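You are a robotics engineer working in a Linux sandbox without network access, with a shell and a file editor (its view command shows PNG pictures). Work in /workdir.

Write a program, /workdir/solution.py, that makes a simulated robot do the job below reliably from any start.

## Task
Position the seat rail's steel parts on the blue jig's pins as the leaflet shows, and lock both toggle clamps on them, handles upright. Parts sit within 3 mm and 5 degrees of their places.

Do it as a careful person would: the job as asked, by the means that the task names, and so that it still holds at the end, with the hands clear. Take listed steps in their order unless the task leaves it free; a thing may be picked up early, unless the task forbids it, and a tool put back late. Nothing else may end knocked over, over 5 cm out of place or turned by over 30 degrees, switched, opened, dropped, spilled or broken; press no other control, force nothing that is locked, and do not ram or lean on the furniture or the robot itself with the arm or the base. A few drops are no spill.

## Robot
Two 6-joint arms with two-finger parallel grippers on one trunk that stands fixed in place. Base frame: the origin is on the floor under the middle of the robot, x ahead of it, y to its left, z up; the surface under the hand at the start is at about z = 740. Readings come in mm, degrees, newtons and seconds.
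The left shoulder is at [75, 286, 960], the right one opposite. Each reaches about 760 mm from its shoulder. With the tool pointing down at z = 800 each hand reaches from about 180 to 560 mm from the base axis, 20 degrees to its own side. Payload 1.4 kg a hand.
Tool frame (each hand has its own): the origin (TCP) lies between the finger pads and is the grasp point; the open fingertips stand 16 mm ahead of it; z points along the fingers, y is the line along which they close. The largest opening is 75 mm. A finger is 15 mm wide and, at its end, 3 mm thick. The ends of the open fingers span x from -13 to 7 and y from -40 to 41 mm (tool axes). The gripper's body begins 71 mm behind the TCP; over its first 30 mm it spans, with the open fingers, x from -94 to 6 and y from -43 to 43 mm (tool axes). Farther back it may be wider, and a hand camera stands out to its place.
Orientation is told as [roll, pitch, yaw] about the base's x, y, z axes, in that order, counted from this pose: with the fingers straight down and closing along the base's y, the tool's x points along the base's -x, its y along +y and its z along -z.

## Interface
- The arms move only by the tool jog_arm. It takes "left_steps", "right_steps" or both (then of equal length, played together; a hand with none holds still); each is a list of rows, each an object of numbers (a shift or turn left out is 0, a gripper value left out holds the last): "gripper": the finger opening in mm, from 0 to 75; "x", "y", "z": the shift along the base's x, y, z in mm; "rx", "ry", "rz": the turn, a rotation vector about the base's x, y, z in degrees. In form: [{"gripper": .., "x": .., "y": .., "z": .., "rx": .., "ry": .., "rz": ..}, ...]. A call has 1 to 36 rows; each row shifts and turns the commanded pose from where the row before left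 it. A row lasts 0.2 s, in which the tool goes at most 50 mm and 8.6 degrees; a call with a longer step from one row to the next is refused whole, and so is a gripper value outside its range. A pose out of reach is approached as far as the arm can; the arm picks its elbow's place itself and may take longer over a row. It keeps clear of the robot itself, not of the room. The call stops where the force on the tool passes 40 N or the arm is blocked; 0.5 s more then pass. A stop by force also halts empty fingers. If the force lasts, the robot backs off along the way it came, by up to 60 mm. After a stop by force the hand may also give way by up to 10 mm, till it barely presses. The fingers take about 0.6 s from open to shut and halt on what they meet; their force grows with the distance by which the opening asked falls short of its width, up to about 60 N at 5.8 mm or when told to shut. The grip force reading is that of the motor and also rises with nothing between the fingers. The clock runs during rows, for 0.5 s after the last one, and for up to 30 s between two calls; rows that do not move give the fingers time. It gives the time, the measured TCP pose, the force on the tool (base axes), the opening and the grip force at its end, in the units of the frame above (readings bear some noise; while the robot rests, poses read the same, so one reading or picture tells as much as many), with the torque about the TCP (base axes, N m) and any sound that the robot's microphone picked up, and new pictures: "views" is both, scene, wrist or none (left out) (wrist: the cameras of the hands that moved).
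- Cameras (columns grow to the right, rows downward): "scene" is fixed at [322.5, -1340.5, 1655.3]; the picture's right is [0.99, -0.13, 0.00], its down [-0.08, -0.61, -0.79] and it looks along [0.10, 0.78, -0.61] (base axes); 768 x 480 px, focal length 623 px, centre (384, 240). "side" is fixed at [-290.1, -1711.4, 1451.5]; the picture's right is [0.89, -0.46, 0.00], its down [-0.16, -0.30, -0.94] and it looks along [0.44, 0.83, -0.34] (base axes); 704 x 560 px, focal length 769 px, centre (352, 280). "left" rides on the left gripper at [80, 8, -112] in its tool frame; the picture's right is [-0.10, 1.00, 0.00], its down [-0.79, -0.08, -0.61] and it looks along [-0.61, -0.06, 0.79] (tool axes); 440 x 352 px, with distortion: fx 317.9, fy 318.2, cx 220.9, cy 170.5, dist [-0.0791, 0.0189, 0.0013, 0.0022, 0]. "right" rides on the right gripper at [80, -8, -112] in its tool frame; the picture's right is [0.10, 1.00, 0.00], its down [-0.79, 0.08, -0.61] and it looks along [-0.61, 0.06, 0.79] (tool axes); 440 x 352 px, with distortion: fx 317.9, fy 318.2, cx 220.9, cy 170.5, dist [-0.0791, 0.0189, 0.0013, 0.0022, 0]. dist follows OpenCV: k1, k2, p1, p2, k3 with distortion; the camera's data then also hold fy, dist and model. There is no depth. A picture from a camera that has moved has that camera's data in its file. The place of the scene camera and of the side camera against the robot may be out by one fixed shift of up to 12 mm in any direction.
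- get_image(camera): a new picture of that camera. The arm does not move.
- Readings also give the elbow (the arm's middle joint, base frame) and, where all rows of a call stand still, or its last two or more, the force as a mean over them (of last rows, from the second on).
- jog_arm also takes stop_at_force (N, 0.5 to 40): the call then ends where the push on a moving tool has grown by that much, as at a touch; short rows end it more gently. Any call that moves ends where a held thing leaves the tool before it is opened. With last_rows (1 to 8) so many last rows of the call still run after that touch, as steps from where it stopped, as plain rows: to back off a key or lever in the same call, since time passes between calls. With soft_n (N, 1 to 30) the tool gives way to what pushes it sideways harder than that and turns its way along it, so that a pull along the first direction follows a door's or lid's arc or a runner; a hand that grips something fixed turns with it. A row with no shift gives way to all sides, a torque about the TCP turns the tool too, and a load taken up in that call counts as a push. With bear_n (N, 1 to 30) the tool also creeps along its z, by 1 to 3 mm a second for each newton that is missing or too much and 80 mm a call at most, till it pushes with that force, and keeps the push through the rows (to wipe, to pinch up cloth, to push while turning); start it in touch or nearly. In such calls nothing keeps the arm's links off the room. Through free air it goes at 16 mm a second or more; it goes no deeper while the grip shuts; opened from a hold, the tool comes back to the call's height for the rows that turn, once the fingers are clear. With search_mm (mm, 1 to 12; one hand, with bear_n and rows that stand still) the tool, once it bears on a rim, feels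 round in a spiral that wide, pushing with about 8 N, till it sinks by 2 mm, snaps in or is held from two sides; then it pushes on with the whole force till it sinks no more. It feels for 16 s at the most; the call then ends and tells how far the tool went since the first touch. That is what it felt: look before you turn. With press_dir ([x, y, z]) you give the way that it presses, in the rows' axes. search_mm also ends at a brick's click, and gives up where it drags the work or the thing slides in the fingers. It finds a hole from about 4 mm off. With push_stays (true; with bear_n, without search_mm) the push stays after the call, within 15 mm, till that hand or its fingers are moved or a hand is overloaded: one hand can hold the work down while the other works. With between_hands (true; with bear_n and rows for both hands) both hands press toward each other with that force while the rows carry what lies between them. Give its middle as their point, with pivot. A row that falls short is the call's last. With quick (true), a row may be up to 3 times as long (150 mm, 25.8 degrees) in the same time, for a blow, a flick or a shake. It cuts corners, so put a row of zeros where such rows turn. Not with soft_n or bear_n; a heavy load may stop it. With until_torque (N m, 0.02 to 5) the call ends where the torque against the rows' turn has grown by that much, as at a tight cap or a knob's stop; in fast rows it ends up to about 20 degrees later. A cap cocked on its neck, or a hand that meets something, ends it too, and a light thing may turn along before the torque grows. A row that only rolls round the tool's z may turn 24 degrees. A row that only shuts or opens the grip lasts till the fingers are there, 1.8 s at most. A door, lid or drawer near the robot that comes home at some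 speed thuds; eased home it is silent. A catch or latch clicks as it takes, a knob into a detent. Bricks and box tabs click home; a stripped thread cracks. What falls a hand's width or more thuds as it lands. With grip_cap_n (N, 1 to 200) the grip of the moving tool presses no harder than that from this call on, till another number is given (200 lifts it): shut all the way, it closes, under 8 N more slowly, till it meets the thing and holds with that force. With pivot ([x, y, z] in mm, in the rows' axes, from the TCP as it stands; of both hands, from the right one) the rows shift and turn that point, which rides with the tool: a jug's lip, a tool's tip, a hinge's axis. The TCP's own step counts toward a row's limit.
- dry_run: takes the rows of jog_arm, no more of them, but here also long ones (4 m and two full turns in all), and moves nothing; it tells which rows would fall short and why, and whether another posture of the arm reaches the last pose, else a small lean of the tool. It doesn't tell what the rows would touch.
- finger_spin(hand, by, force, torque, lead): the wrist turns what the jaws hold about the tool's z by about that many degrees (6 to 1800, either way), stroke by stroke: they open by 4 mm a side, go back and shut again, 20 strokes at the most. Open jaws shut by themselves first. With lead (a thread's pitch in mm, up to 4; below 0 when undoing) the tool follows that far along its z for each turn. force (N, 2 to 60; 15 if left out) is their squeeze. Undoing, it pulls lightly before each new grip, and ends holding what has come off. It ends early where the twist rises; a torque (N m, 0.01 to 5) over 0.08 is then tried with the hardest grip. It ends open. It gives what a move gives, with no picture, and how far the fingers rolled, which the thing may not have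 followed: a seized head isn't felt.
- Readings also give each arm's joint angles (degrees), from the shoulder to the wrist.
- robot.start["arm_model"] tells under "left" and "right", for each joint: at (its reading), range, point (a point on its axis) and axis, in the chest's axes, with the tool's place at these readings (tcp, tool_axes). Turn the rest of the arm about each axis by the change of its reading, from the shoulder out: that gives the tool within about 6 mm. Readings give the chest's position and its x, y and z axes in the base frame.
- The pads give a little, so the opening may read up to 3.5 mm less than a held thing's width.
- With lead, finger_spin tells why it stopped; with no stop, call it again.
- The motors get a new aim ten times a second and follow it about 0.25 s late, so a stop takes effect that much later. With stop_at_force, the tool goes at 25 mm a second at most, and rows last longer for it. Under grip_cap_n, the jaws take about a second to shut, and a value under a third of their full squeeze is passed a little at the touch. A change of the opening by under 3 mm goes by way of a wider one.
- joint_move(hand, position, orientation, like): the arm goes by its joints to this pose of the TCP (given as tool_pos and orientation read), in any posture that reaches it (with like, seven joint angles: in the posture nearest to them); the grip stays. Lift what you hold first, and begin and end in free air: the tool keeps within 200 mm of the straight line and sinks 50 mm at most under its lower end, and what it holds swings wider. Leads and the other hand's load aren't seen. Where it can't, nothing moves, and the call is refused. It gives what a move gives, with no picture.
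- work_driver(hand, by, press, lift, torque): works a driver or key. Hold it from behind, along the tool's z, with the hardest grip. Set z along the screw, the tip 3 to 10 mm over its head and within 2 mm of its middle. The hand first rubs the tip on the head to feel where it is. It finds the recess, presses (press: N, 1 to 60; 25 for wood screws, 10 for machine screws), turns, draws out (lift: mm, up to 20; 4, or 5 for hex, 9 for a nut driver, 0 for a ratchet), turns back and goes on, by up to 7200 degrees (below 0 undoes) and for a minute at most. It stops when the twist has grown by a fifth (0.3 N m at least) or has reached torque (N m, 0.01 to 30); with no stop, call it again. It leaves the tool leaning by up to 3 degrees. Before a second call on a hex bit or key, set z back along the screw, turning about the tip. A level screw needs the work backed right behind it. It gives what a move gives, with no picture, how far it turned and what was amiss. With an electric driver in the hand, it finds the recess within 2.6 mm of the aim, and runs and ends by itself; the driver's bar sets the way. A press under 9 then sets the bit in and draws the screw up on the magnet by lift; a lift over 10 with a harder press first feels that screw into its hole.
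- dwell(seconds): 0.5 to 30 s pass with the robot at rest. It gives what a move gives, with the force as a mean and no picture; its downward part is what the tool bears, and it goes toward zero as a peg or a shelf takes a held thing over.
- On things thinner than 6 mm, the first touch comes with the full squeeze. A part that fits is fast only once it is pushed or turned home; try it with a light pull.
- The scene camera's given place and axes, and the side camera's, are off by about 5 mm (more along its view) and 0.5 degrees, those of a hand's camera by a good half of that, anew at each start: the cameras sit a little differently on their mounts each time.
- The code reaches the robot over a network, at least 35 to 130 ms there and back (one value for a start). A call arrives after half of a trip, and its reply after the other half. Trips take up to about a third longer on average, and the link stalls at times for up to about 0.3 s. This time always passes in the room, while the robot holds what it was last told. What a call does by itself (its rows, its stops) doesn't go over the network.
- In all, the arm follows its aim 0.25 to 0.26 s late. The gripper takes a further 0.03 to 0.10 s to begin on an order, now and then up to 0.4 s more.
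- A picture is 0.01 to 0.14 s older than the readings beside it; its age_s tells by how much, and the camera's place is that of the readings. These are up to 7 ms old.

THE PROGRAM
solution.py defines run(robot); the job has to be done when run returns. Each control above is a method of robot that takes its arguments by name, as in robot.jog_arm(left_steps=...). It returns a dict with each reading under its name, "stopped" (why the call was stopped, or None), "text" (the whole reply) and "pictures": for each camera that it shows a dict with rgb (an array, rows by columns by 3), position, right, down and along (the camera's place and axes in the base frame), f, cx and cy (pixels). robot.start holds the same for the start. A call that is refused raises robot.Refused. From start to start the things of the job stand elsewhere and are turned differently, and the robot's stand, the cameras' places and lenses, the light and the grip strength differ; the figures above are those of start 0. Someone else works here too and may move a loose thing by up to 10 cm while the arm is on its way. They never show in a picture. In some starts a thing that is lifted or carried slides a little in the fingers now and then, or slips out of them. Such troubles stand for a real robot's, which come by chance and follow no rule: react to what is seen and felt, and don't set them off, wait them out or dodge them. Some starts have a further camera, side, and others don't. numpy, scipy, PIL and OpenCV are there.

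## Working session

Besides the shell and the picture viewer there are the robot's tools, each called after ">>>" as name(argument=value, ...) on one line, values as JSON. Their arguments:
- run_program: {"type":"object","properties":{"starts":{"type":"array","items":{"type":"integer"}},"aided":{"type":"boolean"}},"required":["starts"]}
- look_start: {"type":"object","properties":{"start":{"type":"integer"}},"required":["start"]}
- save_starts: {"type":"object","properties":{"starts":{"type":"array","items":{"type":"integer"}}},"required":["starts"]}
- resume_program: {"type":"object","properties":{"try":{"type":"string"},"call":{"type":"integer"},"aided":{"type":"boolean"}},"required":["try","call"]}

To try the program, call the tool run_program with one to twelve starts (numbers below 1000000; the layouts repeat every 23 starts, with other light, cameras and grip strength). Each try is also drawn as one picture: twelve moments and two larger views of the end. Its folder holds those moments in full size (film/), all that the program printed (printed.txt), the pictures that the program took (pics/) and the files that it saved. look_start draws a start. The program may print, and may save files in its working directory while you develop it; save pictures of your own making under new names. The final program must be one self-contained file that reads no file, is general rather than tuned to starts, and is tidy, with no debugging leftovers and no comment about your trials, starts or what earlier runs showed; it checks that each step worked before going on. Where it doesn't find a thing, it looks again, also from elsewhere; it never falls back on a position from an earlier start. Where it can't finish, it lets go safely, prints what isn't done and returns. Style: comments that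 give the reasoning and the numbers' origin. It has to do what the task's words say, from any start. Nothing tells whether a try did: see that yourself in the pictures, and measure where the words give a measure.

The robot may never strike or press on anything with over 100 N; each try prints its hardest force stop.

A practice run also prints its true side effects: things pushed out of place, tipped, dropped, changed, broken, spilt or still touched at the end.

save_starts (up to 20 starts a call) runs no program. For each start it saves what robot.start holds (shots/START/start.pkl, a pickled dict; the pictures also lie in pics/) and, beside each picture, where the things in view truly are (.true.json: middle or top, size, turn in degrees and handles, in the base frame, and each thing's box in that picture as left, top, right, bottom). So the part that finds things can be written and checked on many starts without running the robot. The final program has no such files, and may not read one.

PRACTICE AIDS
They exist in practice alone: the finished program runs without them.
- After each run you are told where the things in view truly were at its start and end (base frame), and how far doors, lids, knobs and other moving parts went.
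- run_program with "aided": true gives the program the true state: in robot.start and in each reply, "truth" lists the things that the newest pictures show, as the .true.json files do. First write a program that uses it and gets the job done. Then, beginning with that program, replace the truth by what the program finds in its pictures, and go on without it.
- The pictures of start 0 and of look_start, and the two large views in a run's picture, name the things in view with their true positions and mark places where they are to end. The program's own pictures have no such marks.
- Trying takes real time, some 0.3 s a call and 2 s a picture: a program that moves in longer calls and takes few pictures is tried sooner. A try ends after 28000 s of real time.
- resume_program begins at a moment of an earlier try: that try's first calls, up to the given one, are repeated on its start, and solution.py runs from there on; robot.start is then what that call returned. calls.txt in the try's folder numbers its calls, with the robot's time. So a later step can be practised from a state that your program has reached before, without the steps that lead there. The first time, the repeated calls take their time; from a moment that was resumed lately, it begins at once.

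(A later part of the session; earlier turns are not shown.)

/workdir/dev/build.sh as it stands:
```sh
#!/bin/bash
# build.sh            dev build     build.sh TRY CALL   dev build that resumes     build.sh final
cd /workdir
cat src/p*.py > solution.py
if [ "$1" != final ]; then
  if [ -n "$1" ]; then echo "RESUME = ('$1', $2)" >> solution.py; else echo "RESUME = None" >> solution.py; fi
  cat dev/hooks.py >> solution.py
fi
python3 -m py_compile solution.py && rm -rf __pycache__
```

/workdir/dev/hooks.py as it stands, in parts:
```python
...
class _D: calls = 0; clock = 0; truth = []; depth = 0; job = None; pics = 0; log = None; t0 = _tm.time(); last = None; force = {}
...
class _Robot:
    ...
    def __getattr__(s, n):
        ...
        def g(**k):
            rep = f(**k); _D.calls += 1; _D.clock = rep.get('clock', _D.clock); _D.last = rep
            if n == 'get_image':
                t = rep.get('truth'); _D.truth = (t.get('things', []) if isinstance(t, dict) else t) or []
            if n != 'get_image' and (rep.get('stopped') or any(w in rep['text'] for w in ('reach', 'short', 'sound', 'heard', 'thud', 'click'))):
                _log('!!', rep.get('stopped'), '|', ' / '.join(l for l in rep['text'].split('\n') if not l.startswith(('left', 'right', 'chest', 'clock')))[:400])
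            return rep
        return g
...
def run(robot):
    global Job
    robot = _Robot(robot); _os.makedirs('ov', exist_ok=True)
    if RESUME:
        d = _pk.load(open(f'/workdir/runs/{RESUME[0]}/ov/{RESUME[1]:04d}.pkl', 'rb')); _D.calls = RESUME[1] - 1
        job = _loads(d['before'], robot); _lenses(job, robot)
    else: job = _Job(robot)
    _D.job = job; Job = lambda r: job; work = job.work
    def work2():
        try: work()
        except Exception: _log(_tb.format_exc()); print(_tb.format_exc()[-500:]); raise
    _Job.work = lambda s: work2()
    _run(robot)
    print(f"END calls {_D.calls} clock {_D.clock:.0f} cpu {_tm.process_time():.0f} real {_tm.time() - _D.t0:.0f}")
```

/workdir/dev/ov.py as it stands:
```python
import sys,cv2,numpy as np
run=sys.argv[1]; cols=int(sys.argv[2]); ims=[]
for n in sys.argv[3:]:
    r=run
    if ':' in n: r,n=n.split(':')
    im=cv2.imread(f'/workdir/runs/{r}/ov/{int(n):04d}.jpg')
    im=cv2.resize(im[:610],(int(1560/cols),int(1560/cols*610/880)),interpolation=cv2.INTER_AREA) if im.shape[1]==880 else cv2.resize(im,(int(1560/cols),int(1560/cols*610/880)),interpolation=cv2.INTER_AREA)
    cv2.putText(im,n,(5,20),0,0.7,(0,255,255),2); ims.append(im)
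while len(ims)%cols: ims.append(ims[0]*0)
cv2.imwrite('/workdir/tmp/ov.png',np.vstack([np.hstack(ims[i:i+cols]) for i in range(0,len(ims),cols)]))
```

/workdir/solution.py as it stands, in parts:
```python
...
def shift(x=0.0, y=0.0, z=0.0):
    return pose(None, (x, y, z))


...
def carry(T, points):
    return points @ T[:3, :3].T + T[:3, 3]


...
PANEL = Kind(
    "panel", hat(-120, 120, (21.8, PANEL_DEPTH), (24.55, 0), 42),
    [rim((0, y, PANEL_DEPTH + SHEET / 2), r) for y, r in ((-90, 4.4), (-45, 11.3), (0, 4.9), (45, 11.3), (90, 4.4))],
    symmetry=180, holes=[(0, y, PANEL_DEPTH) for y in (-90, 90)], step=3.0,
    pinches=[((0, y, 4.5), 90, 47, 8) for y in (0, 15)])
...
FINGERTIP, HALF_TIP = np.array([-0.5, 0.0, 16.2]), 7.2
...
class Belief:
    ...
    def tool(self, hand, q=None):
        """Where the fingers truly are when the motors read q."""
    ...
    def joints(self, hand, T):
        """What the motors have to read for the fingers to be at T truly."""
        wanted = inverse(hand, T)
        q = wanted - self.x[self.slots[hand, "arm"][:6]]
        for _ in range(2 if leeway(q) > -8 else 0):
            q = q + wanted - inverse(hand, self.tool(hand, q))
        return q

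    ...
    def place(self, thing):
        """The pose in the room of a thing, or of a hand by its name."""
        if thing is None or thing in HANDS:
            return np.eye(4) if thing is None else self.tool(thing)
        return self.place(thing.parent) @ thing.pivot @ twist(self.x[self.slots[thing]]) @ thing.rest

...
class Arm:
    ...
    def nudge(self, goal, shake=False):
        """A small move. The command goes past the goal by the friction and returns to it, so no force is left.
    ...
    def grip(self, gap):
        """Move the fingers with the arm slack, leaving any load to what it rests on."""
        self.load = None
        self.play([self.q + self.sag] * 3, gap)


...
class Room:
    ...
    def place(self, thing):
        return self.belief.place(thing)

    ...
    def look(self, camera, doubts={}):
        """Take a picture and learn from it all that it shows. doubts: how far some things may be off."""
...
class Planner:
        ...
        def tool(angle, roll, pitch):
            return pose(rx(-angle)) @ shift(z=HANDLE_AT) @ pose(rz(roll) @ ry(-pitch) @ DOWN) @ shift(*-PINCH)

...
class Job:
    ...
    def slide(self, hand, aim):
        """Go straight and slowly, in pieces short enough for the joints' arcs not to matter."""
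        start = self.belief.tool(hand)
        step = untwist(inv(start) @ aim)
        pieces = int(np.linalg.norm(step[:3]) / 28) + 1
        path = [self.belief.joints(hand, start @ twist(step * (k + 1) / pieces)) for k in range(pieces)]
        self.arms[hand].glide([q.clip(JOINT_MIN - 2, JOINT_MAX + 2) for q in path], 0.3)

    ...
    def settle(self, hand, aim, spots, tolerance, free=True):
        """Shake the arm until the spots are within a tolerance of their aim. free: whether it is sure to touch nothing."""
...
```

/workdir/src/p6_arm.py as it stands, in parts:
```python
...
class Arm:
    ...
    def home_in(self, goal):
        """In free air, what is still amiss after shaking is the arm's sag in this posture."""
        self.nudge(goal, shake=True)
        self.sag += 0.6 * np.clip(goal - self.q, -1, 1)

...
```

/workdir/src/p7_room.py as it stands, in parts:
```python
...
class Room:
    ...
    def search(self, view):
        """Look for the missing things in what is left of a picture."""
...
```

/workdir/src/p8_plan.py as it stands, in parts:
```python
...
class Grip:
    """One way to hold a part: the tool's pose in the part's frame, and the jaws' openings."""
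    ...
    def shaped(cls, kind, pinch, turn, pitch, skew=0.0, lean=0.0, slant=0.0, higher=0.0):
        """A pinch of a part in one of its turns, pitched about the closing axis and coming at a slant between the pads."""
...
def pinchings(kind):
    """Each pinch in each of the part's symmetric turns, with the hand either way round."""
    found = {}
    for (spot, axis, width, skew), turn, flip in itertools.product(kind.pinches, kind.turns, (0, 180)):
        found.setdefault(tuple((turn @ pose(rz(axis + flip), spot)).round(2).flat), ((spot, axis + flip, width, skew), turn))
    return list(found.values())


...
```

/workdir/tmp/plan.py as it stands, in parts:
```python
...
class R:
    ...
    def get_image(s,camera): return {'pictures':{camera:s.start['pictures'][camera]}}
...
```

```bash
cd /workdir; W=200 dev/lg 019_start16 62 108 'zzz'; echo;  W=200 dev/lg 019_start11 200 232 'zzz'
```

```text
[62] nudge shake off [-0 -0.4 1.3 -0.7 0 -0 ] dp [-0.7 -1.5 -2.6] F[1.1 1.5 -0.3]
[62] settle tol 2.0 miss [1.7 -2.7] 
[63] slide miss [-2.1 -3.3 4.4 1 -0.2 0.2] F[-1.4 -3.9 -0.4]
[64] nudge shake off [-0 -0.6 1.6 -0.6 -0 -0 ] dp [-1.9 -2.5 -1.7] F[0 1.1 0.2]
[65] nudge shake off [-0 0 0.4 0 0.1 -0 ] dp [-0.8 -1.9 -2 ] F[2.2 1.8 -0.8]
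[66] nudge shake off [-0 -0.2 0.2 -0 0.1 -0 ] dp [0.2 -0.1 1.1] F[0.7 0.8 -0.5]
[66] settle tol 1.6 miss [0.3 1.1] 
[67] grip 75 -> 41.4 0.1N
[68] slide miss [-0.8 -3.2 4.2 0.8 -0.2 0.1] F[1.7 1.7 -3.4]
[69] look right: chann* q0.83 sh0.3 s0 e[5.1 5.2 1.1] 1d tilt1/1
[69] put channel right jig[0 0 34.]@0
[69] ROUTE None 18.0
[70] travel right [535.7 -99.5 872.5] q[15 55 50 73 80 101.] off[0 0.1 0.1 0.4 0.4 -0.1] (1 calls, cpu 17.7)
[71] look right: chann* q0.75 sh0.3 s9 e[7.5 3.8 0.6] 0d tilt1/2
[72] nudge shake off [0.1 0.3 -0.2 0.5 0.2 0 ] dp [-1.7 0.1 -1.6] F[2.4 0.6 -4.1]
[72] settle tol 3.0 miss [1.9 -1.7] 
[73] slide miss [0.1 -0.4 -2.1 0.1 -0.3 -0 ] F[0.5 0.3 -2.8]
[74] look right: chann* q0.74 sh0.3 s8 e[7.1 3.8 0.6] 0d tilt1/2
[75] nudge shake off [0 -0.4 0.9 -0.3 0.1 -0 ] dp [-2 -0.6 -1.4] F[1.2 0 -3.5]
[76] nudge shake off [0 0.2 -0.8 0.4 0.1 0.1] dp [1.4 0.4 2.1] F[-1.2 0.1 -4 ]
[77] nudge shake off [-0 0.3 -0.3 0.1 -0.1 0 ] dp [0.5 0.3 -1.3] F[-3.8 -0.2 -4.2]
[77] settle tol 1.1 miss [0.6 -1.3] 
[78] nudge shake off [-0 -0.1 0.3 -0.5 -0.3 -0.1] dp [0.5 0.8 0 ] F[1.8 0.6 -3.9]
[78] press tol 3.5 miss [1.2 0 ]
[79] nudge shake off [-0 0.2 0.4 -0.9 -0.3 -0.2] dp [1 1.1 -2.6] F[-2 -0.3 -5.2]
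[79] press tol 3.5 miss [1.9 -2.6]
[80] nudge shake off [-0.1 0.3 0.3 -0.9 -0.4 -0.3] dp [1.4 0.8 -2.8] F[-1.7 0.2 -5.1]
[80] press tol 3.5 miss [2.2 -2.7]
[81] nudge shake off [0 0.2 0 -0.6 -0.4 -0.3] dp [1.1 1.8 -1.2] F[4.1 -0.2 -3.9]
[81] press tol 3.5 miss [2.3 -1.1]
[82] nudge shake off [-0.1 -0.7 0.4 -0.5 -0.7 -0.4] dp [1.7 1.2 5.4] F[-1.3 0.2 -4.1]
[82] press tol 1.0 miss [3.1 5.5]
[82] put SETBACK the channel doesn't go down
[82] back_off
[83] nudge off [-0 0.3 0.1 -0.4 -0.1 -0.1] dp [0.2 0.3 -2.4] F[-0.5 -0.4 -5.1]
[84] nudge off [-0.1 0.1 0.1 -0.3 -0.3 -0.2] dp [0.5 0.4 -0.9] F[-0.2 -0.6 -3.7]
[85] nudge off [-0 -0 0.5 -0.8 -0.4 -0.1] dp [0.4 0.8 -1.5] F[3 0.8 -3.9]
[86] nudge off [-0 -0.2 0.8 -1 -0.4 -0.2] dp [0.1 0.9 -1.1] F[2.7 0.3 -4.2]
[87] nudge off [-0.1 0.2 0.6 -0.9 -0.6 -0 ] dp [0.1 1.2 -3.7] F[0.4 -0.4 -3.6]
[88] nudge off [-0.1 0.4 -0.1 -0.3 -0.7 0 ] dp [0.4 1.5 -1.7] F[-0.5 -0.1 -4.5]
[89] nudge off [-0.1 0.1 0.1 -0.1 -0.5 -0 ] dp [-0.2 0.8 -0.2] F[1 0 -3.8]
[90] look right: chann* q0.78 sh0.3 s0D e[6.8 4.8 0.8] -0d tilt3/3
[90] put channel right jig[0 0 34.]@0
[91] travel right [536.3 -99.5 874.9] q[14 55 51 72 76 100.] off[-0.1 0.1 0.2 0.2 0.3 -0.3]
[92] look right: chann* q0.79 sh0.3 s1 e[6.8 4.3 0.3] 0d tilt1/1
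[93] nudge shake off [-0.1 -0.1 0.2 0.1 0.2 -0.4] dp [-0.8 -1.8 -0.8] F[3.6 1.3 -2.9]
[93] settle tol 3.0 miss [2.2 -0.8] 
[94] slide miss [-2 -0.5 1.8 0.1 -0.1 0.2] F[1.8 1.1 -3.5]
[95] look right: chann* q0.76 sh0.3 s2 e[6.4 4 0.2] -0d tilt0/1
[96] nudge shake off [-0.1 -0.4 1.4 -1 0.1 0 ] dp [-1.2 -1.5 -3.5] F[2.6 1.3 -3.6]
[97] nudge shake off [-0.1 -0.1 0.1 0.3 0.1 -0.2] dp [-1 -1.1 0.3] F[-1.6 -1 -4.5]
[98] nudge shake off [0 -0.2 0.9 -0.6 -0.1 0.1] dp [-1.3 0.2 -2.6] F[2.1 0.6 -3.3]
[99] nudge shake off [-0 -0.3 0.2 0.3 0 0.1] dp [-1.5 -0.5 1.3] F[4.6 0.3 -3.5]
[100] nudge shake off [-0 -0 -0.1 0.2 -0.1 -0.1] dp [-0.3 -0.1 0.9] F[0.7 0.1 -3.3]
[100] settle tol 1.1 miss [0.9 0.9] 
[101] nudge shake off [0 0 -0.9 0.5 0 0.1] dp [1.8 0.7 3.8] F[0.9 -0.2 -4.1]
[102] nudge shake off [0 0.3 -0.3 -0.3 -0 0 ] dp [1.6 0.8 -0.8] F[-1.4 0.4 -4.1]
[102] press tol 3.5 miss [1.9 -3.8]
[103] nudge shake off [-0 -0.1 -0 -0.4 0 0 ] dp [2.2 0.1 1.1] F[0.7 0.4 -3.3]
[103] press tol 3.5 miss [2.3 1.2]
[104] nudge shake off [0.1 -0 0 -0.5 -0.1 0.1] dp [1.5 1.4 0.5] F[1.5 0.6 -4.2]
[104] press tol 3.5 miss [2.3 0.6]
[105] nudge shake off [0.1 -0 -0.2 -0.4 -0.1 0.1] dp [2.2 1.4 1.4] F[-1.8 0.2 -3.7]
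[105] press tol 3.5 miss [2.8 1.5]
[106] nudge shake off [-0.1 -0.4 -0.4 0.2 -0.7 -0.1] dp [1.8 1.8 5.7] F[-2.1 -0.1 -4.2]
[106] press tol 1.0 miss [3.4 5.8]
[106] put SETBACK the channel doesn't go down
[106] back_off
[107] nudge off [-0.1 0.5 -0.9 0.7 -0.2 -0 ] dp [0.6 -0.3 -0.3] F[3.8 0.3 -3.5]
[108] nudge off [0 0.5 -0.9 0.6 -0.3 -0.1] dp [0.4 1.2 -0.1] F[-1.6 -0.2 -4.3]

[200] look right: 
[201] nudge shake off [-0 -0.2 0.2 -0 0 -0.1] dp [-0.5 0.2 0.8] F[-1.7 1.6 -0.9]
[201] settle tol 2.0 miss [0.4 0.7] 
[202] slide miss [0.5 -0.3 -0.5 0.1 0 -0.1] F[0.3 -0.1 -0.9]
[203] nudge shake off [0 0.3 -1 0.2 0 0.1] dp [3.4 -2.2 1.2] F[2.1 -1 0.2]
[204] nudge shake off [0.1 0.1 -0.1 -0.1 -0 -0.1] dp [0.9 0.2 -0.4] F[-1.2 0.9 -0.2]
[204] settle tol 1.6 miss [0.8 -0.5] 
[205] grip 0 -> 48.2 50.2N
[206] slide miss [-1.1 1.2 0.9 0 -0 -0 ] F[1.7 -1.1 -2.4]
[207] look right: panel* q0.66 sh0.5 s3 e[8.2 1.9 0.5] 1d tilt3/0
[207] put panel right jig[0 0 59.8]@0
[209] travel right [544.5 -193.8 870.7] q[6 54 52 75 88 95.] off[0.2 0.3 -1.1 0.6 -0 -0.1]
[210] look right: panel* q0.67 sh0.5 s1 e[6.1 3.6 0.1] 1d tilt0/3
[211] nudge shake off [0.2 0.1 0.2 -0.2 0.1 -0 ] dp [-0.5 1.2 -1.6] F[1.2 0.5 -3.4]
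[211] settle tol 3.0 miss [2.5 -0.9] 
[212] slide miss [1.2 1.7 -1.6 -0.1 -0.1 -0.1] F[-3.5 0.5 -2.6]
[213] look right: panel* q0.67 sh0.5 s1 e[6.3 3.2 0.3] 0d tilt0/3
[214] nudge shake off [0 0.8 -0.8 0.2 -0 0.1] dp [1.3 0.4 -3.1] F[4 0.5 -3.5]
[215] nudge shake off [-0 -0.4 0.7 -0.3 0.1 0 ] dp [-1.1 -0.6 0 ] F[2.3 0.5 -3.1]
[215] settle tol 1.1 miss [0.5 0.3] 
[216] nudge shake off [0 -0.1 -0.5 0.5 0 -0 ] dp [0.6 0.3 2.9] F[3.9 -0.4 -2.7]
[216] press tol 3.5 miss [1.6 3 ]
[217] nudge shake off [0 -1 0.1 0.6 -0.1 -0.2] dp [-0.9 0.2 7.7] F[-1.5 -0.1 -2.7]
[217] press tol 1.0 miss [0.4 7.8]
[217] put SETBACK the panel doesn't go down
[217] back_off
[218] nudge off [-0.2 0 -0.1 -0.2 0 -0.1] dp [1.8 -1.4 0.4] F[3.9 0.2 -3.7]
[219] nudge off [0.1 0.1 -0.3 0.3 0.1 -0.1] dp [-0.1 0.5 0.3] F[0.9 0 -3.7]
[220] nudge off [-0 -0.5 -0.3 -0 0 0 ] dp [2.3 -0.2 5 ] F[3.8 0.6 -3 ]
[221] nudge off [-0.1 -0.5 0.2 -0 -0 -0 ] dp [0.5 -1.1 3.7] F[-3.3 -0.2 -4.3]
[222] nudge off [-0.2 0.1 -1.5 0.6 -0 -0.1] dp [3.8 -0.9 5.6] F[2.6 0.6 -2.4]
[223] look right: panel* q0.66 sh0.5 s2 e[6.2 3.2 0.9] 0d tilt1/2
[223] put panel right jig[0 0 59.8]@0
[224] travel right [541.6 -197.5 866.4] q[6 54 52 75 88 95.] off[-0.1 0.1 0.4 0 -0 -0.1]
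[225] look right: panel* q0.60 sh0.5 s3 e[6.1 3.1 0.6] 0d tilt1/3
[226] nudge shake off [-0.1 0.1 -0.2 0.4 0.1 -0 ] dp [-0.5 -1.1 -0 ] F[-1.2 -0.5 -3.7]
[226] settle tol 3.0 miss [2.1 0.6] 
[227] slide miss [-0.7 2.7 -4.1 -0.2 0 0.1] F[-0.9 0.7 -2.8]
[228] look right: panel* q0.62 sh0.5 s2 e[6.2 2.6 0.9] 0d tilt0/2
[229] nudge shake off [-0 -0.3 -0.3 -0.1 0 -0.2] dp [2.5 -0.2 4 ] F[2.5 0.4 -2.8]
[230] nudge shake off [-0 -0.2 0.4 -0.2 0 -0 ] dp [-0.5 -0.5 -0.1] F[-1.8 -0.3 -4.6]
[230] settle tol 1.1 miss [0.9 0.1] 
[231] nudge shake off [0 0.2 -0.2 0.4 0.1 -0 ] dp [-1.2 -0 -0.7] F[1.9 0.1 -3.5]
[231] press tol 3.5 miss [0.5 -0.5]
[232] nudge shake off [-0 -0 -0.8 1.2 0.1 -0.2] dp [-1 -0.4 3.5] F[2.1 -0.2 -0.8]
```

```bash
cd /workdir; grep -c "left the tool" runs/*/dev.txt | grep -v ":0"; ls runs | sed 's/_start.*//' | uniq -c | tr '\n' ' '; echo; ls runs/019_start15; sed -n '136,139p' runs/019_start15/calls.txt | cut -c1-600; grep -h "left the tool" -B6 runs/019_start15/dev.txt | grep -v nudge | cut -c1-200
```

```text
runs/011_start3/dev.txt:3
runs/019_start10/dev.txt:42
runs/019_start15/dev.txt:3
      1 003       1 004       1 005       1 006       1 007       3 008       2 009       6 010       2 011       6 012       1 013       4 014       1 015       1 016       4 017       2 018       8 019 
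calls.txt
dev.txt
film
film.png
ov
pics
printed.txt
solution.py
136 521.1 s jog_arm
137 522.1 s jog_arm
138 526.7 s jog_arm
139 531.3 s jog_arm
[ 308   1010s]   settle tol 1.6 miss [0.8 0. ] sag[ 0.6 -2.3  0.7  0.1  0.3  1.6] (1 calls, cpu 0.0)
[ 309   1012s]   grip 0 -> 48.1 51.0N (1 calls, cpu 0.0)
[ 310   1015s]   slide miss [-2.   2.8 -0.4 -0.  -0.1 -0.1] F[ 1.1 -1.5 -2.5] (1 calls, cpu 0.0)
[ 311   1015s]   look right: panel* q0.48 sh0.6 s3D e[-12.4  56.8  10.1] -0d tilt11/10 (1 calls, cpu 0.9)
[ 311   1015s] put panel right jig[ 0.   0.  59.8]@0
[ 314   1038s]     !! stopped in row 15 (right hand): the held thing left the tool; the commanded pose is now the measured one | stopped in row 15 (right hand): the held thing left the tool; the comma
[ 314   1038s]   travel SETBACK stopped in row 15 (right hand): the held thing left the tool; the commanded pose is now the measured one
[ 314   1038s] put SETBACK stopped in row 15 (right hand): the held thing left the tool; the commanded pose is now the measured one
```

```bash
cd /workdir; cat > tmp/s1.py <<'E'
import re,sys,glob,numpy as np
np.set_printoptions(precision=2,suppress=True,linewidth=200)
for f in sorted(glob.glob(f'runs/{sys.argv[1]}_start*/dev.txt')):
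    rows=[];pend=[];pairs=[]
    for l in open(f):
        m=re.search(r'nudge shake off \[(.*?)\] dp \[(.*?)\]',l)
        if m: pend.append(np.r_[[float(x) for x in m[1].split()],[float(x) for x in m[2].split()]])
        elif 'settle' in l:
            if 'tol 1.6' not in l and 'SETBACK' not in l:
                rows+=pend; pairs+=list(zip(pend,pend[1:]))
            pend=[]
        else: pend=[]
    r=np.array(rows); p=np.array(pairs)
    print(f.split('/')[1],len(r),'rms',np.sqrt((r**2).mean(0)),'mean',r.mean(0)[[1,2,3,8]], 'corr', np.array([ (p[:,0,k]*p[:,1,k]).mean()/(p[:,0,k]**2).mean() for k in (1,2,3)]) if len(p) else '')
E
python3 tmp/s1.py 019; cat tmp/exp1.py | head -60
```

```text
019_start10 56 rms [0.23 0.38 0.83 0.67 0.28 0.28 1.87 2.21 1.52] mean [-0.01  0.01 -0.03 -0.03] corr [0.48 0.67 0.64]
019_start11 61 rms [0.09 0.29 0.56 0.32 0.11 0.14 1.55 1.16 2.42] mean [ 0.01  0.01  0.   -0.12] corr [-0.16 -0.35 -0.29]
019_start14 46 rms [0.13 0.25 0.41 0.32 0.19 0.16 1.04 1.01 1.54] mean [ 0.04 -0.04  0.02 -0.25] corr [ 0.4  -0.22 -0.15]
019_start15 48 rms [0.23 0.39 0.72 0.62 0.36 0.35 1.49 1.45 2.27] mean [ 0.08 -0.02  0.02 -0.4 ] corr [0.32 0.32 0.48]
019_start16 73 rms [0.1  0.26 0.64 0.33 0.13 0.15 1.63 1.14 2.36] mean [-0.01  0.05  0.01 -0.26] corr [ 0.2   0.12 -0.07]
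019_start17 62 rms [0.11 0.3  0.41 0.32 0.2  0.18 1.55 1.03 2.08] mean [ 0.02 -0.01  0.02 -0.17] corr [-0.15 -0.09  0.27]
019_start7 30 rms [0.11 0.56 0.78 0.49 0.14 0.15 1.44 1.17 3.29] mean [ 0.   -0.02  0.04  0.13] corr [ 0.02 -0.27 -0.41]
019_start8 15 rms [0.11 0.74 0.7  0.84 0.39 0.16 2.36 2.31 5.53] mean [-0.25  0.27 -0.38  1.25] corr [0.56 0.29 0.62]

import pickle, time
POSTS=[(300,330,860,0,20),(480,300,800,-10,-40),(640,330,800,-30,0),(440,330,850,12,0)]
VAR={'A':(8,1.35,0.5),'B':(6,1.3,0.55),'C':(6,1.15,0.6),'D':(4,1.15,0.65),'E':(1,1,1)}
def fric(q):
    u,f,w=np.sin(np.radians([q[1],q[1]+q[2]-13.76,q[1]+q[2]+q[3]]))
    return np.array([0.42,0.45+0.85*abs(u+.6*f+.2*w),0.45+0.5*abs(f+.4*w),0.55+0.25*abs(w),0.62,0.75])
def run(robot):
    rng=np.random.default_rng(int(abs(robot.start['left_tool_pos'][0])*10)); log=[]; t0=time.time()
    hand='left'; arm=Arm(robot,hand)
    arm.glide([inverse(hand,pose(DOWN,(300,330,990)))])
    for post,(x,y,z,p,yaw) in enumerate(POSTS):
        T=pose(rz(yaw)@ry(p)@DOWN,(x,y,z)); arm.glide([inverse(hand,T)])
        for k in range(20):
            v='ABCDE'[k%5]; n,a,b=VAR[v]
            goal=inverse(hand,shift(*rng.uniform(-1,1,3)*(3,3,8))@T); q0=arm.q.copy(); sg=np.array([1,1,-1,1,1,1])*rng.choice([-1,1])
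            if v=='E': sg=np.sign(goal-q0)
            aims=[goal+fric(goal)*sg*s*(-1)**i for i,s in enumerate(np.linspace(a,b,n)) for _ in range(2)]+[goal]
            arm.play(aims); log.append(dict(v=v,post=post,goal=goal,q=arm.q.copy(),q0=q0,sg=sg,dp=forward(hand,arm.q)[:3,3]-forward(hand,goal)[:3,3]))
    pickle.dump(log,open('log.pkl','wb'))
```

```bash
cd /workdir; grep -E "panel" runs/019_start15/dev.txt | sed -E 's/ +/ /g' | cut -c1-220 | head -30; echo; W=220 dev/lg 019_start10 205 218 nudge
```

```text
[ 3 7s] look scene: jig q0.83 sh1.0 s2; chann q0.93 sh1.0 s0 e[-0.6 -9.3 -0.1] -0d tilt0/0; panel q0.89 sh1.0 s0 e[ -0. -10.3 -0.3] -0d tilt0/0 missing ['bulk', 'bulk', 'nut', 'nut', 'seat', 'seat', 'belt'] (1 calls, cpu
[ 4 7s] look side: jig q0.82 sh1.0 s1; chann q0.82 sh0.8 s0 e[-0.7 -5.4 -0.2] -0d tilt0/0; panel q0.87 sh1.0 s1 e[-0.7 -5.1 -0.2] -0d tilt0/0 missing ['bulk', 'bulk', 'nut', 'nut', 'seat', 'seat', 'belt'] (1 calls, cpu 2
[ 11 47s] look left: jig q0.76 sh0.6 s2; panel q0.78 sh1.0 s0 e[-2.4 -5.4 -0.1] -0d tilt0/0 missing ['bulk', 'seat', 'seat'] (1 calls, cpu 3.1)
[ 13 53s] look left: jig q0.74 sh0.6 s5; panel q0.79 sh1.0 s0 e[-2.4 -5.5 -0.1] -0d tilt0/0 missing ['bulk', 'seat', 'seat'] (1 calls, cpu 3.0)
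[ 22 96s] look right: jig q0.76 sh0.2 s2; panel q0.80 sh1.0 s1 e[-3.5 -4.2 -0.1] -0d tilt0/0; seat q0.69 sh1.0 s0 e[-3.6 -5.2 0.6] -1d tilt0/0 (1 calls, cpu 4.7)
[ 287 944s] next_move [ 320.4 -498.4 740.1] -> 2.6 panel right grip(w47 pitch-0) jig[ 0. 0. 59.8]@0 (0 calls, cpu 1.1)
[ 287 944s] pick panel right grip(w47 pitch-0)
[ 287 944s] look_at right panel 105.4
[ 289 954s] look right: panel q0.82 sh0.7 s11 e[-3.5 -4.5 -0.2] -0d tilt0/0 (1 calls, cpu 1.2)
[ 301 990s] next_move [ 320.4 -498.4 740.1] -> 4.7 panel right grip(w47 pitch-0) jig[ 0. 0. 59.8]@0 (0 calls, cpu 1.1)
[ 301 990s] pick panel right grip(w47 pitch-0)
[ 301 990s] look_at right panel 105.4
[ 303 993s] look right: panel q0.70 sh0.7 s13 e[-11.5 57.6 -0.2] -0d tilt0/0 (1 calls, cpu 1.2)
[ 311 1015s] look right: panel* q0.48 sh0.6 s3D e[-12.4 56.8 10.1] -0d tilt11/10 (1 calls, cpu 0.9)
[ 311 1015s] put panel right jig[ 0. 0. 59.8]@0
[ 336 1107s] look scene: jig q0.79 sh0.6 s6; panel q0.66 sh0.9 s0 e[-2.4 10.3 -0.3] 0d tilt0/180 (1 calls, cpu 3.0)

[205] travel right [281.2 -616.3 853.3] q[-59 38 83 58 91 37.] off[-0.2 -1.2 1.9 -1.2 0.3 -0.2]
[206] look right: panel q0.88 sh0.7 s21 e[-2.5 -0.1 -0.5] -0d tilt0/0
[207] travel right [283.1 -629.8 797.6] q[-59 45 84 50 92 36.] off[-0.2 -1.5 2.1 -2 -0.1 -0.4]
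[208] look right: 
[213] settle tol 2.0 miss [1.4 0.2] 
[214] slide miss [1.1 -1.4 2.5 0.4 0.2 -0.2] F[-0.4 0.9 -0.9]
[215] settle tol 1.6 miss [1.5 0.3] 
[216] grip 0 -> 48.2 49.3N
[217] !! stopped in row 6 (right hand): the held thing left the tool; the commanded pose is now the measured one | stopped in row 6 (right hand): the held thing left the tool; the commanded pose is now the measured one
[217] slide SETBACK stopped in row 6 (right hand): the held thing left the tool; the commanded pose is now the measured one
[217] pick SETBACK stopped in row 6 (right hand): the held thing left the tool; the commanded pose is now the measured one
[217] back_off
[218] survey
```

```bash
cd /workdir; grep -E "panel q|grip 0 -> 4|next_move.*panel" runs/019_start10/dev.txt | sed -E 's/ +/ /g; s/\([0-9]+ calls.*//' | cut -c1-130 | sed -n 1,40p; grep -h -A2 -E "grip 0 -> 4[5-9]" runs/01[2-9]_start*/dev.txt | grep -E "grip 0|panel\*" | sed -E 's/ +/ /g; s/\([0-9]+ calls.*//' | grep -v "^\[ [3-9][0-9][0-9] .*grip" | cut -c1-110 | head -50
```

```text
[ 3 7s] look scene: jig q0.79 sh1.0 s0; chann q0.89 sh1.0 s0 e[ 1.2 9.4 -0.1] -1d tilt0/0; panel q0.89 sh1.0 s0 e[-2.6 9.6 -0.3] -
[ 4 7s] look side: jig q0.82 sh1.0 s2; chann q0.84 sh1.0 s0 e[-0.9 5.8 -0.1] -0d tilt0/0; panel q0.79 sh1.0 s1 e[-1.4 5.5 -0.3] -0
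[ 13 59s] look left: jig q0.77 sh0.8 s3; panel q0.74 sh0.7 s3 e[-2.5 3.2 -0.6] -0d tilt0/0 missing ['nut', 'seat', 'seat'] 
[ 20 87s] look right: jig q0.71 sh0.0 s1; panel q0.77 sh1.0 s2 e[-2.1 1.4 -0.6] -0d tilt0/0; seat q0.72 sh1.0 s1 e[-2.1 2.9 0.5] 1
[ 204 739s] next_move [ 283.4 -629.9 739.8] -> 2.8 panel right grip(w47 pitch-0) jig[ 0. 0. 59.8]@0 
[ 206 749s] look right: panel q0.88 sh0.7 s21 e[-2.5 -0.1 -0.5] -0d tilt0/0 
[ 216 786s] grip 0 -> 48.2 49.3N 
[ 220 795s] look right: jig q0.76 sh0.4 s2; panel q0.75 sh0.9 s0 e[-3.5 0.2 -0.3] 0d tilt0/0 
[ 222 801s] next_move [ 283. -630.6 739.9] -> 2.8 panel right grip(w47 pitch-0) jig[ 0. 0. 59.8]@0 
[ 224 810s] look right: panel q0.88 sh0.7 s19 e[-2.6 0.3 -0.3] 0d tilt0/0 
[ 234 847s] grip 0 -> 47.8 50.4N 
[ 238 855s] look right: jig q0.76 sh0.2 s1; panel q0.83 sh1.0 s0 e[-2.5 0.9 -0.3] -0d tilt0/0 
[ 240 860s] next_move [ 285.4 -633.2 740. ] -> 2.7 panel right grip(w47 pitch-0) jig[ 0. 0. 59.8]@0 
[ 242 868s] look right: panel q0.87 sh0.7 s16 e[-2.3 0.6 -0.3] -0d tilt0/0 
[ 249 890s] grip 0 -> 48.2 50.0N 
[ 254 899s] look right: panel q0.92 sh0.9 s1 e[-2.3 0.5 -0.3] 0d tilt0/0 
[ 256 903s] next_move [ 286.8 -634.4 740. ] -> 2.8 panel right grip(w47 pitch-0) jig[ 0. 0. 59.8]@0 
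[ 258 908s] look right: panel q0.84 sh0.7 s8 e[-2.2 0.4 -0.2] 0d tilt0/0 
[ 264 925s] grip 0 -> 47.7 50.1N 
[ 269 934s] look right: panel q0.75 sh0.9 s0 e[-1.1 0.2 -0.3] 1d tilt0/0 
[ 271 940s] next_move [ 288.7 -635.7 739.9] -> 2.8 panel right grip(w47 pitch-0) jig[ 0. 0. 59.8]@0 
[ 273 945s] look right: panel q0.85 sh0.7 s15 e[-1.6 0.1 -0.4] 0d tilt0/0 
[ 284 976s] next_move [ 288.3 -636.1 739.9] -> 4.8 panel right grip(w47 pitch-0) jig[ 0. 0. 59.8]@0 
[ 286 980s] look right: panel q0.85 sh0.7 s8 e[-1.7 -0.1 -0.4] 0d tilt0/0 
[ 292 997s] grip 0 -> 48.0 50.2N 
[ 296 1005s] look right: jig q0.70 sh0.1 s2; panel q0.91 sh0.9 s1 e[-2.6 0.8 -0.2] -0d tilt0/0 
[ 298 1010s] next_move [ 289.3 -637.3 740.1] -> 2.7 panel right grip(w47 pitch-0) jig[ 0. 0. 59.8]@0 
[ 300 1015s] look right: panel q0.84 sh0.7 s13 e[-2.5 0.7 -0.2] -0d tilt0/0 
[ 307 1037s] grip 0 -> 48.1 49.8N 
[ 311 1044s] look right: panel q0.88 sh0.9 s1 e[-1.9 -0.3 -0.3] -0d tilt0/0 
[ 313 1049s] next_move [ 291. -639.3 740. ] -> 2.8 panel right grip(w47 pitch-0) jig[ 0. 0. 59.8]@0 
[ 315 1054s] look right: panel q0.86 sh0.7 s13 e[-1.7 -0.4 -0.2] -0d tilt0/0 
[ 322 1076s] grip 0 -> 47.9 50.0N 
[ 326 1083s] look right: panel q0.91 sh0.9 s1 e[-1.8 0.3 -0.3] 0d tilt0/0 
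[ 328 1088s] next_move [ 292.2 -640.6 740.1] -> 2.7 panel right grip(w47 pitch-0) jig[ 0. 0. 59.8]@0 
[ 330 1093s] look right: panel q0.85 sh0.7 s13 e[-1.8 0.3 -0.2] 0d tilt0/0 
[ 336 1111s] grip 0 -> 47.8 49.8N 
[ 341 1121s] look right: jig q0.76 sh0.2 s1; panel q0.75 sh1.0 s1 e[-3.2 -0.1 -0.3] 1d tilt0/0 
[ 343 1126s] next_move [ 292. -642. 740.] -> 2.7 panel right grip(w47 pitch-0) jig[ 0. 0. 59.8]@0 
[ 345 1135s] look right: panel q0.88 sh0.7 s12 e[-2.3 0. -0.5] 1d tilt0/0 
[ 225 539s] grip 0 -> 48.1 50.2N 
[ 227 542s] look right: panel* q0.63 sh0.4 s4 e[-0.1 2.3 -0.1] 0d tilt2/1 
[ 239 645s] grip 0 -> 47.3 59.0N 
[ 241 649s] look right: panel* q0.65 sh0.4 s2 e[5. 2.1 0.9] 0d tilt0/1 
[ 253 633s] grip 0 -> 47.9 52.5N 
[ 255 636s] look right: panel* q0.67 sh0.4 s0D e[-7.6 3.8 0.4] 1d tilt1/0 
[ 259 621s] grip 0 -> 48.0 60.1N 
[ 261 624s] look right: panel* q0.63 sh0.5 s1 e[0.5 2.2 0.5] 1d tilt1/1 
[ 210 532s] grip 0 -> 48.2 58.7N 
[ 212 535s] look right: panel* q0.65 sh0.5 s3 e[ 3.5 -3. 0.7] 1d tilt3/0 
[ 246 624s] grip 0 -> 47.1 59.7N 
[ 248 627s] look right: jig q0.68 sh0.0 s1; panel* q0.60 sh0.5 s7 e[ 7.8 -4.9 -0.9] -0d tilt4/1 
[ 216 786s] grip 0 -> 48.2 49.3N 
[ 234 847s] grip 0 -> 47.8 50.4N 
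[ 249 890s] grip 0 -> 48.2 50.0N 
[ 264 925s] grip 0 -> 47.7 50.1N 
[ 292 997s] grip 0 -> 48.0 50.2N 
[ 205 761s] grip 0 -> 48.2 50.2N 
[ 207 764s] look right: panel* q0.66 sh0.5 s3 e[8.2 1.9 0.5] 1d tilt3/0 
[ 185 691s] grip 0 -> 47.8 51.0N 
[ 187 694s] look right: panel* q0.63 sh0.5 s1 e[-8. 0.3 -0.1] 1d tilt1/0 
[ 249 922s] grip 0 -> 49.6 50.4N 
[ 311 1015s] look right: panel* q0.48 sh0.6 s3D e[-12.4 56.8 10.1] -0d tilt11/10 
[ 246 869s] grip 0 -> 47.4 58.2N 
[ 248 872s] look right: jig q0.68 sh0.1 s2; panel* q0.65 sh0.4 s1 e[ 6.5 3.4 -0.2] 1d tilt2/1 
[ 238 824s] grip 0 -> 47.9 54.5N 
[ 240 828s] look right: jig q0.79 sh0.0 s0; panel* q0.61 sh0.5 s0 e[-4.8 -3.8 0.1] -0d tilt0/0 
```

```bash
cd /workdir; ls runs/019_start10/ov | head -80 | tr '\n' ' '; python3 dev/ov.py 019_start10 3 206 208 221
```

```text
0003.jpg 0003.pkl 0004.jpg 0004.pkl 0006.jpg 0006.pkl 0008.jpg 0008.pkl 0011.jpg 0011.pkl 0013.jpg 0013.pkl 0015.jpg 0015.pkl 0017.jpg 0017.pkl 0020.jpg 0020.pkl 0022.jpg 0022.pkl 0025.jpg 0025.pkl 0027.jpg 0027.pkl 0030.jpg 0030.pkl 0032.jpg 0032.pkl 0038.jpg 0038.pkl 0043.jpg 0043.pkl 0046.jpg 0046.pkl 0058.jpg 0058.pkl 0060.jpg 0060.pkl 0062.jpg 0062.pkl 0068.jpg 0068.pkl 0070.jpg 0070.pkl 0073.jpg 0073.pkl 0081.jpg 0081.pkl 0083.jpg 0083.pkl 0085.jpg 0085.pkl 0091.jpg 0091.pkl 0093.jpg 0093.pkl 0096.jpg 0096.pkl 0104.jpg 0104.pkl 0106.jpg 0106.pkl 0108.jpg 0108.pkl 0115.jpg 0115.pkl 0119.jpg 0119.pkl 0130.jpg 0130.pkl 0132.jpg 0132.pkl 0134.jpg 0134.pkl 0141.jpg 0141.pkl 0143.jpg 0143.pkl 0147.jpg 0147.pkl [ WARN:0@0.046] global loadsave.cpp:275 findDecoder imread_('/workdir/runs/019_start10/ov/0221.jpg'): can't open/read file: check file path/integrity
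Traceback (most recent call last):
  File "/workdir/dev/ov.py", line 7, in <module>
    im=cv2.resize(im[:610],(int(1560/cols),int(1560/cols*610/880)),interpolation=cv2.INTER_AREA) if im.shape[1]==880 else cv2.resize(im,(int(1560/cols),int(1560/cols*610/880)),interpolation=cv2.INTER_AREA)
                                                                                                    ^^^^^^^^
AttributeError: 'NoneType' object has no attribute 'shape'
```

```bash
cd /workdir; python3 - <<'E'
s=open('dev/hooks.py').read()
s=s.replace("    _D.job = job; Job = lambda r: job; work = job.work\n","    if 'experiment' in globals(): _D.job = job; return experiment(job, robot)\n    _D.job = job; Job = lambda r: job; work = job.work\n")
s=s.replace("""' / '.join(l for l in rep['text'].split('\\n') if not l.startswith(('left', 'right', 'chest', 'clock')))[:400])""","""' / '.join(l for l in rep['text'].split('\\n') if not l.startswith(('left_', 'right_', 'chest', 'clock', 'stopped in')))[:400])""")
open('dev/hooks.py','w').write(s)
s=open('dev/build.sh').read()
s=s.replace("  cat dev/hooks.py >> solution.py\n","  cat dev/hooks.py $3 >> solution.py\n")
open('dev/build.sh','w').write(s)
E
cat > tmp/x1.py <<'E'
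def experiment(job, robot):
    room, belief = job.room, job.belief; hand='right'; arm=job.arms[hand]
    part=next(p for p in room.parts if p.kind is PANEL); grip=part.tried[-1][1]
    room.look(hand)
    def tr():
        t=robot.get_image(camera='scene')['truth']; t=t['things'] if isinstance(t,dict) else t
        return [(x['centre'],x['tilt']) for x in t if 'panel' in x['name']]
    aim=lambda h: room.place(part)@shift(z=h)@grip.coming
    job.settle(hand,aim(35),FINGERTIP[None],2.0); job.slide(hand,aim(12)); job.settle(hand,aim(0),FINGERTIP[None],1.6,free=False)
    print('before',tr(),carry(belief.tool(hand),FINGERTIP)); robot.get_image(camera='right')
    arm.grip(0); print('gap',arm.gap,tr()); robot.get_image(camera='right')
    for k in range(3):
        r=robot.dwell(seconds=1); print(r['right_finger_gap'],r['right_gripper_force'],r['right_tool_pos'],r['right_wrist_force'])
    for k in range(7):
        try: arm.nudge(belief.joints(hand,shift(z=2.5)@belief.tool(hand)))
        except Setback as e: print(e)
        print(arm.gap,carry(belief.tool(hand),FINGERTIP),_D.last['right_wrist_force'],tr()); robot.get_image(camera='right')
    print(_D.last['text'])
E
dev/build.sh 019_start10 208 tmp/x1.py; python3 dev/ov.py 019_start10 2 206 208
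```

```text
(no output)
```

>>> resume_program(try="019_start10", call=207, aided=true)

```text
start 10: the program ran to its end; ended at 795 s after 36 calls; force stops 0; side effects: rail panel is still touched; picture: runs/020_start10/film.png
truly, at the start (base frame, mm): deep rail channel middle [358.0, 92.0, 753.0], turned 75.0 degrees; shallow closing panel middle [286.0, -630.0, 748.0], turned 85.0 degrees; dark bulkhead middle [274.0, -382.0, 751.0], turned -86.0 degrees; weld nut middle [203.0, -7.0, 745.0], turned -28.0 degrees; seat bracket middle [617.0, -13.0, 759.0], turned 42.0 degrees; dark bulkhead middle [284.0, -241.0, 751.0], turned 48.0 degrees; weld nut middle [201.0, -197.0, 745.0], turned -141.0 degrees; seat bracket middle [392.0, -548.0, 759.0], turned 116.0 degrees; belt bracket middle [268.0, -165.0, 757.0], turned -166.0 degrees; yellow toggle clamp arm middle [432.0, -409.0, 891.0], turned to 88.0 degrees (shut -3.0, open 91.0); yellow toggle clamp middle [432.0, -473.0, 851.0], turned to 88.0 degrees (shut 0.0, open 88.0); red toggle clamp arm middle [432.0, -90.0, 891.0], turned to 88.0 degrees (shut -3.0, open 91.0); red toggle clamp middle [432.0, -27.0, 851.0], turned to 88.0 degrees (shut 0.0, open 88.0)
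truly, at the end (base frame, mm): deep rail channel middle [432.0, -250.0, 787.0], turned -90.0 degrees; shallow closing panel middle [285.0, -630.0, 748.0], turned 85.0 degrees; dark bulkhead middle [432.0, -297.0, 787.0], turned -90.0 degrees; weld nut middle [432.0, -205.0, 782.0], turned 135.0 degrees; seat bracket middle [617.0, -13.0, 759.0], turned 42.0 degrees; dark bulkhead middle [432.0, -202.0, 787.0], turned 90.0 degrees; seat bracket middle [392.0, -548.0, 759.0], turned 116.0 degrees; belt bracket middle [268.0, -165.0, 757.0], turned -166.0 degrees; yellow toggle clamp middle [432.0, -473.0, 851.0], turned to 88.0 degrees (shut 0.0, open 88.0); yellow toggle clamp arm middle [432.0, -409.0, 891.0], turned to 88.0 degrees (shut -3.0, open 91.0)
truly, parts that move: yellow toggle clamp arm turns from -3 (shut) to 91 (open) degrees: 88 at the start, 88 to 88 on the way, 88 at the end; yellow toggle clamp turns from 0 (shut) to 88 (open) degrees: 88 at the start, 88 to 88 on the way, 88 at the end; red toggle clamp arm turns from -3 (shut) to 91 (open) degrees: 88 at the start, 88 to 88 on the way, 88 at the end; red toggle clamp turns from 0 (shut) to 88 (open) degrees: 88 at the start, 88 to 88 on the way, 88 at the end
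before [([286.0, -630.0, 748.0], 0)] [ 283.7 -631.1  745.7]
gap 48.0 [([285.0, -630.0, 748.0], 0)]
48.0 49.7 [282.7, -635.5, 761.1] [0.0, 0.8, 0.4]
48.0 49.5 [282.7, -635.5, 761.1] [-0.5, 1.9, 0.7]
48.0 49.7 [282.7, -635.5, 761.1] [-0.8, 1.8, -0.7]
47.9 [ 284.4 -630.7  746.2] [-0.9, 0.1, 0.0] [([285.0, -630.0, 748.0], 0)]
47.8 [ 284.5 -630.8  746.3] [0.9, -1.8, 0.0] [([285.0, -630.0, 748.0], 0)]
47.8 [ 284.4 -630.7  746.4] [0.1, 0.4, -1.0] [([285.0, -630.0, 748.0], 0)]
47.8 [ 284.5 -630.6  746.5] [-0.6, 0.6, -0.2] [([285.0, -630.0, 748.0], 0)]
47.6 [ 284.2 -630.8  746.7] [-1.3, -0.2, -0.1] [([285.0, -630.0, 748.0], 0)]
47.3 [ 284.3 -630.7  746.9] [0.2, -0.4, 1.0] [([285.0, -630.0, 748.0], 0)]
47.3 [ 284.1 -630.7  747. ] [0.6, -0.1, 0.2] [([285.0, -630.0, 748.0], 0)]
taken
```

```bash
cd /workdir; grep -h -E "grip 0 ->" runs/019_start1[0146]/dev.txt | sed -E 's/.*grip 0 -> //; s/\(.*//' | tr '\n' ';'; cat > tmp/x1.py <<'E'
def experiment(job, robot):
    room, belief = job.room, job.belief; hand='right'; arm=job.arms[hand]
    part=next(p for p in room.parts if p.kind is PANEL); grip=part.tried[-1][1]
    room.look(hand)
    def tr():
        t=robot.get_image(camera='scene')['truth']; t=t['things'] if isinstance(t,dict) else t
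        return [(x['centre'][2],x['tilt']) for x in t if 'panel' in x['name']]
    for name,dz,shut,pitch in (('low',-3,0,0),('force25',0,45.5,0),('force12',0,46.7,0),('high',4,0,0),('pitch20',0,0,20),('pitch-20',0,0,-20),('pitch40',0,0,40),('plain',0,0,0)):
        g=min((Grip.shaped(PANEL,*p,pitch) for p in pinchings(PANEL) if p[0][0][1]==0),key=lambda g:np.abs(g.pose-grip.pose)[:3,1].sum())
        aim=lambda h: room.place(part)@shift(z=h+dz)@g.coming
        try:
            job.slide(hand,aim(35))
            for k in range(3): arm.home_in(belief.joints(hand,aim(35)))
            job.slide(hand,aim(12))
            for k in range(2): arm.nudge(belief.joints(hand,aim(0)),shake=True)
            z0=carry(belief.tool(hand),FINGERTIP)[2]-740
            arm.grip(shut); arm.grip(shut); print(name,'z %.1f'%z0,'gap',arm.gap,_D.last['right_gripper_force'],end=' | ')
            arm.load=PANEL.weight,np.array([0,0,10.])
            job.slide(hand,shift(z=20)@belief.tool(hand)); print('lifted',arm.gap,tr(),end=' | ')
            r=robot.dwell(seconds=5); print('5s',r['right_finger_gap'],end=' | ')
            for k in range(2): arm.nudge(arm.q,shake=True)
            print('shaken',arm.gap,tr())
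            job.slide(hand,aim(1))
        except Setback as e: print('SLIP',arm.gap,str(e)[:20])
        arm.grip(61); job.slide(hand,aim(35))
E
dev/build.sh 019_start10 208 tmp/x1.py
```

```text
1.1 50.2N ;0.9 49.7N ;18.3 50.1N ;18.1 50.5N ;17.9 50.1N ;18.4 49.9N ;48.2 49.3N ;47.8 50.4N ;48.2 50.0N ;47.7 50.1N ;48.0 50.2N ;48.1 49.8N ;47.9 50.0N ;47.8 49.8N ;48.1 50.1N ;48.0 49.5N ;47.7 49.4N ;48.1 50.1N ;48.0 50.1N ;47.8 50.0N ;1.1 49.5N ;1.3 50.1N ;18.1 50.1N ;20.1 50.4N ;18.0 50.3N ;48.2 50.2N ;1.2 50.2N ;1.0 50.2N ;0.9 50.5N ;32.6 49.4N ;32.4 50.1N ;1.0 51.2N ;1.3 51.0N ;18.0 51.1N ;17.9 50.6N ;18.0 51.4N ;47.8 51.0N ;0.9 51.2N ;49.6 50.4N ;1.2 51.3N ;50.3 51.5N ;1.3 58.2N ;0.9 58.1N ;18.0 58.0N ;17.8 58.6N ;47.4 58.2N ;1.0 57.8N ;0.9 58.2N ;1.3 57.7N ;1.0 58.2N ;
```

>>> resume_program(try="019_start10", call=207, aided=true)

```text
start 10: the program ran to its end; ended at 1082 s after 110 calls; force stops 0; side effects: none; picture: runs/021_start10/film.png
truly, at the start (base frame, mm): deep rail channel middle [358.0, 92.0, 753.0], turned 75.0 degrees; shallow closing panel middle [286.0, -630.0, 748.0], turned 85.0 degrees; dark bulkhead middle [274.0, -382.0, 751.0], turned -86.0 degrees; weld nut middle [203.0, -7.0, 745.0], turned -28.0 degrees; seat bracket middle [617.0, -13.0, 759.0], turned 42.0 degrees; dark bulkhead middle [284.0, -241.0, 751.0], turned 48.0 degrees; weld nut middle [201.0, -197.0, 745.0], turned -141.0 degrees; seat bracket middle [392.0, -548.0, 759.0], turned 116.0 degrees; belt bracket middle [268.0, -165.0, 757.0], turned -166.0 degrees; yellow toggle clamp arm middle [432.0, -409.0, 891.0], turned to 88.0 degrees (shut -3.0, open 91.0); yellow toggle clamp middle [432.0, -473.0, 851.0], turned to 88.0 degrees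 (shut 0.0, open 88.0); red toggle clamp arm middle [432.0, -90.0, 891.0], turned to 88.0 degrees (shut -3.0, open 91.0); red toggle clamp middle [432.0, -27.0, 851.0], turned to 88.0 degrees (shut 0.0, open 88.0)
truly, at the end (base frame, mm): deep rail channel middle [432.0, -250.0, 787.0], turned -90.0 degrees; shallow closing panel middle [288.0, -640.0, 748.0], turned 85.0 degrees; dark bulkhead middle [432.0, -297.0, 787.0], turned -90.0 degrees; weld nut middle [432.0, -205.0, 782.0], turned 135.0 degrees; seat bracket middle [617.0, -13.0, 759.0], turned 42.0 degrees; dark bulkhead middle [432.0, -202.0, 787.0], turned 90.0 degrees; seat bracket middle [392.0, -548.0, 759.0], turned 116.0 degrees; belt bracket middle [268.0, -165.0, 757.0], turned -166.0 degrees; yellow toggle clamp middle [432.0, -473.0, 851.0], turned to 88.0 degrees (shut 0.0, open 88.0); yellow toggle clamp arm middle [432.0, -409.0, 891.0], turned to 88.0 degrees (shut -3.0, open 91.0)
truly, parts that move: yellow toggle clamp arm turns from -3 (shut) to 91 (open) degrees: 88 at the start, 88 to 88 on the way, 88 at the end; yellow toggle clamp turns from 0 (shut) to 88 (open) degrees: 88 at the start, 88 to 88 on the way, 88 at the end; red toggle clamp arm turns from -3 (shut) to 91 (open) degrees: 88 at the start, 88 to 88 on the way, 88 at the end; red toggle clamp turns from 0 (shut) to 88 (open) degrees: 88 at the start, 88 to 88 on the way, 88 at the end
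low z 4.8 gap 48.1 50.0 | SLIP 0.2 stopped in row 6 (ri
force25 z 4.8 gap 48.5 24.4 | lifted 48.5 [(767.0, 0)] | 5s 48.5 | shaken 48.5 [(766.0, 0)]
force12 z 4.7 gap 48.6 19.4 | lifted 48.6 [(767.0, 0)] | 5s 48.6 | shaken 48.6 [(767.0, 0)]
high z 7.9 gap 46.5 49.7 | SLIP 0.0 stopped in row 6 (ri
pitch20 z 8.3 gap 47.5 50.3 | SLIP 0.0 stopped in row 6 (ri
pitch-20 z 7.7 gap 47.5 48.3 | SLIP 0.1 stopped in row 5 (ri
pitch40 z 9.8 gap 47.2 49.8 | SLIP 0.0 stopped in row 5 (ri
plain z 4.7 gap 48.1 49.6 | SLIP 0.0 stopped in row 6 (ri
```

```bash
cd /workdir; cat > tmp/x1.py <<'E'
def experiment(job, robot):
    room, belief = job.room, job.belief; hand='right'; arm=job.arms[hand]
    part=next(p for p in room.parts if p.kind is PANEL); grip=part.tried[-1][1]
    room.look(hand)
    def tr():
        t=robot.get_image(camera='scene')['truth']; t=t['things'] if isinstance(t,dict) else t
        return [(x['centre'][2],x['tilt']) for x in t if 'panel' in x['name']]
    for cap,off in ((4,0),(8,0),(32,0),(40,0),(12,15),(20,15),(28,15),(12,28),(20,28),(28,28)):
        aim=lambda h: room.place(part)@shift(y=off,z=h)@grip.coming
        try:
            job.slide(hand,aim(35))
            for k in range(2): arm.home_in(belief.joints(hand,aim(35)))
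            job.slide(hand,aim(12))
            for k in range(1): arm.nudge(belief.joints(hand,aim(0)),shake=True)
            z0=carry(belief.tool(hand),FINGERTIP)[2]-740
            r=robot.jog_arm(right_steps=[{'gripper':0},{},{}],grip_cap_n=cap); print(cap,off,'z %.1f'%z0,'gap',r['right_finger_gap'],r['right_gripper_force'],end=' | ')
            arm.load=PANEL.weight,np.array([0,0,10.])
            job.slide(hand,shift(z=25)@belief.tool(hand)); print('lifted',arm.gap,_D.last['right_gripper_force'],tr(),end=' | ')
            for k in range(2): arm.nudge(arm.q,shake=True)
            print('shaken',arm.gap,tr(),end=' | ')
            robot.jog_arm(right_steps=[{'z':45},{},{},{'z':-45},{},{},{'z':45},{'z':-45},{},{}]); print('jerked',_D.last['stopped'],_D.last['right_finger_gap'],tr())
            job.slide(hand,aim(1))
        except Setback as e: print('SLIP',arm.gap,str(e)[:20])
        arm.grip(61); print('   open',arm.gap,end=' '); job.slide(hand,aim(35))
E
dev/build.sh 019_start10 208 tmp/x1.py
```

```text
(no output)
```

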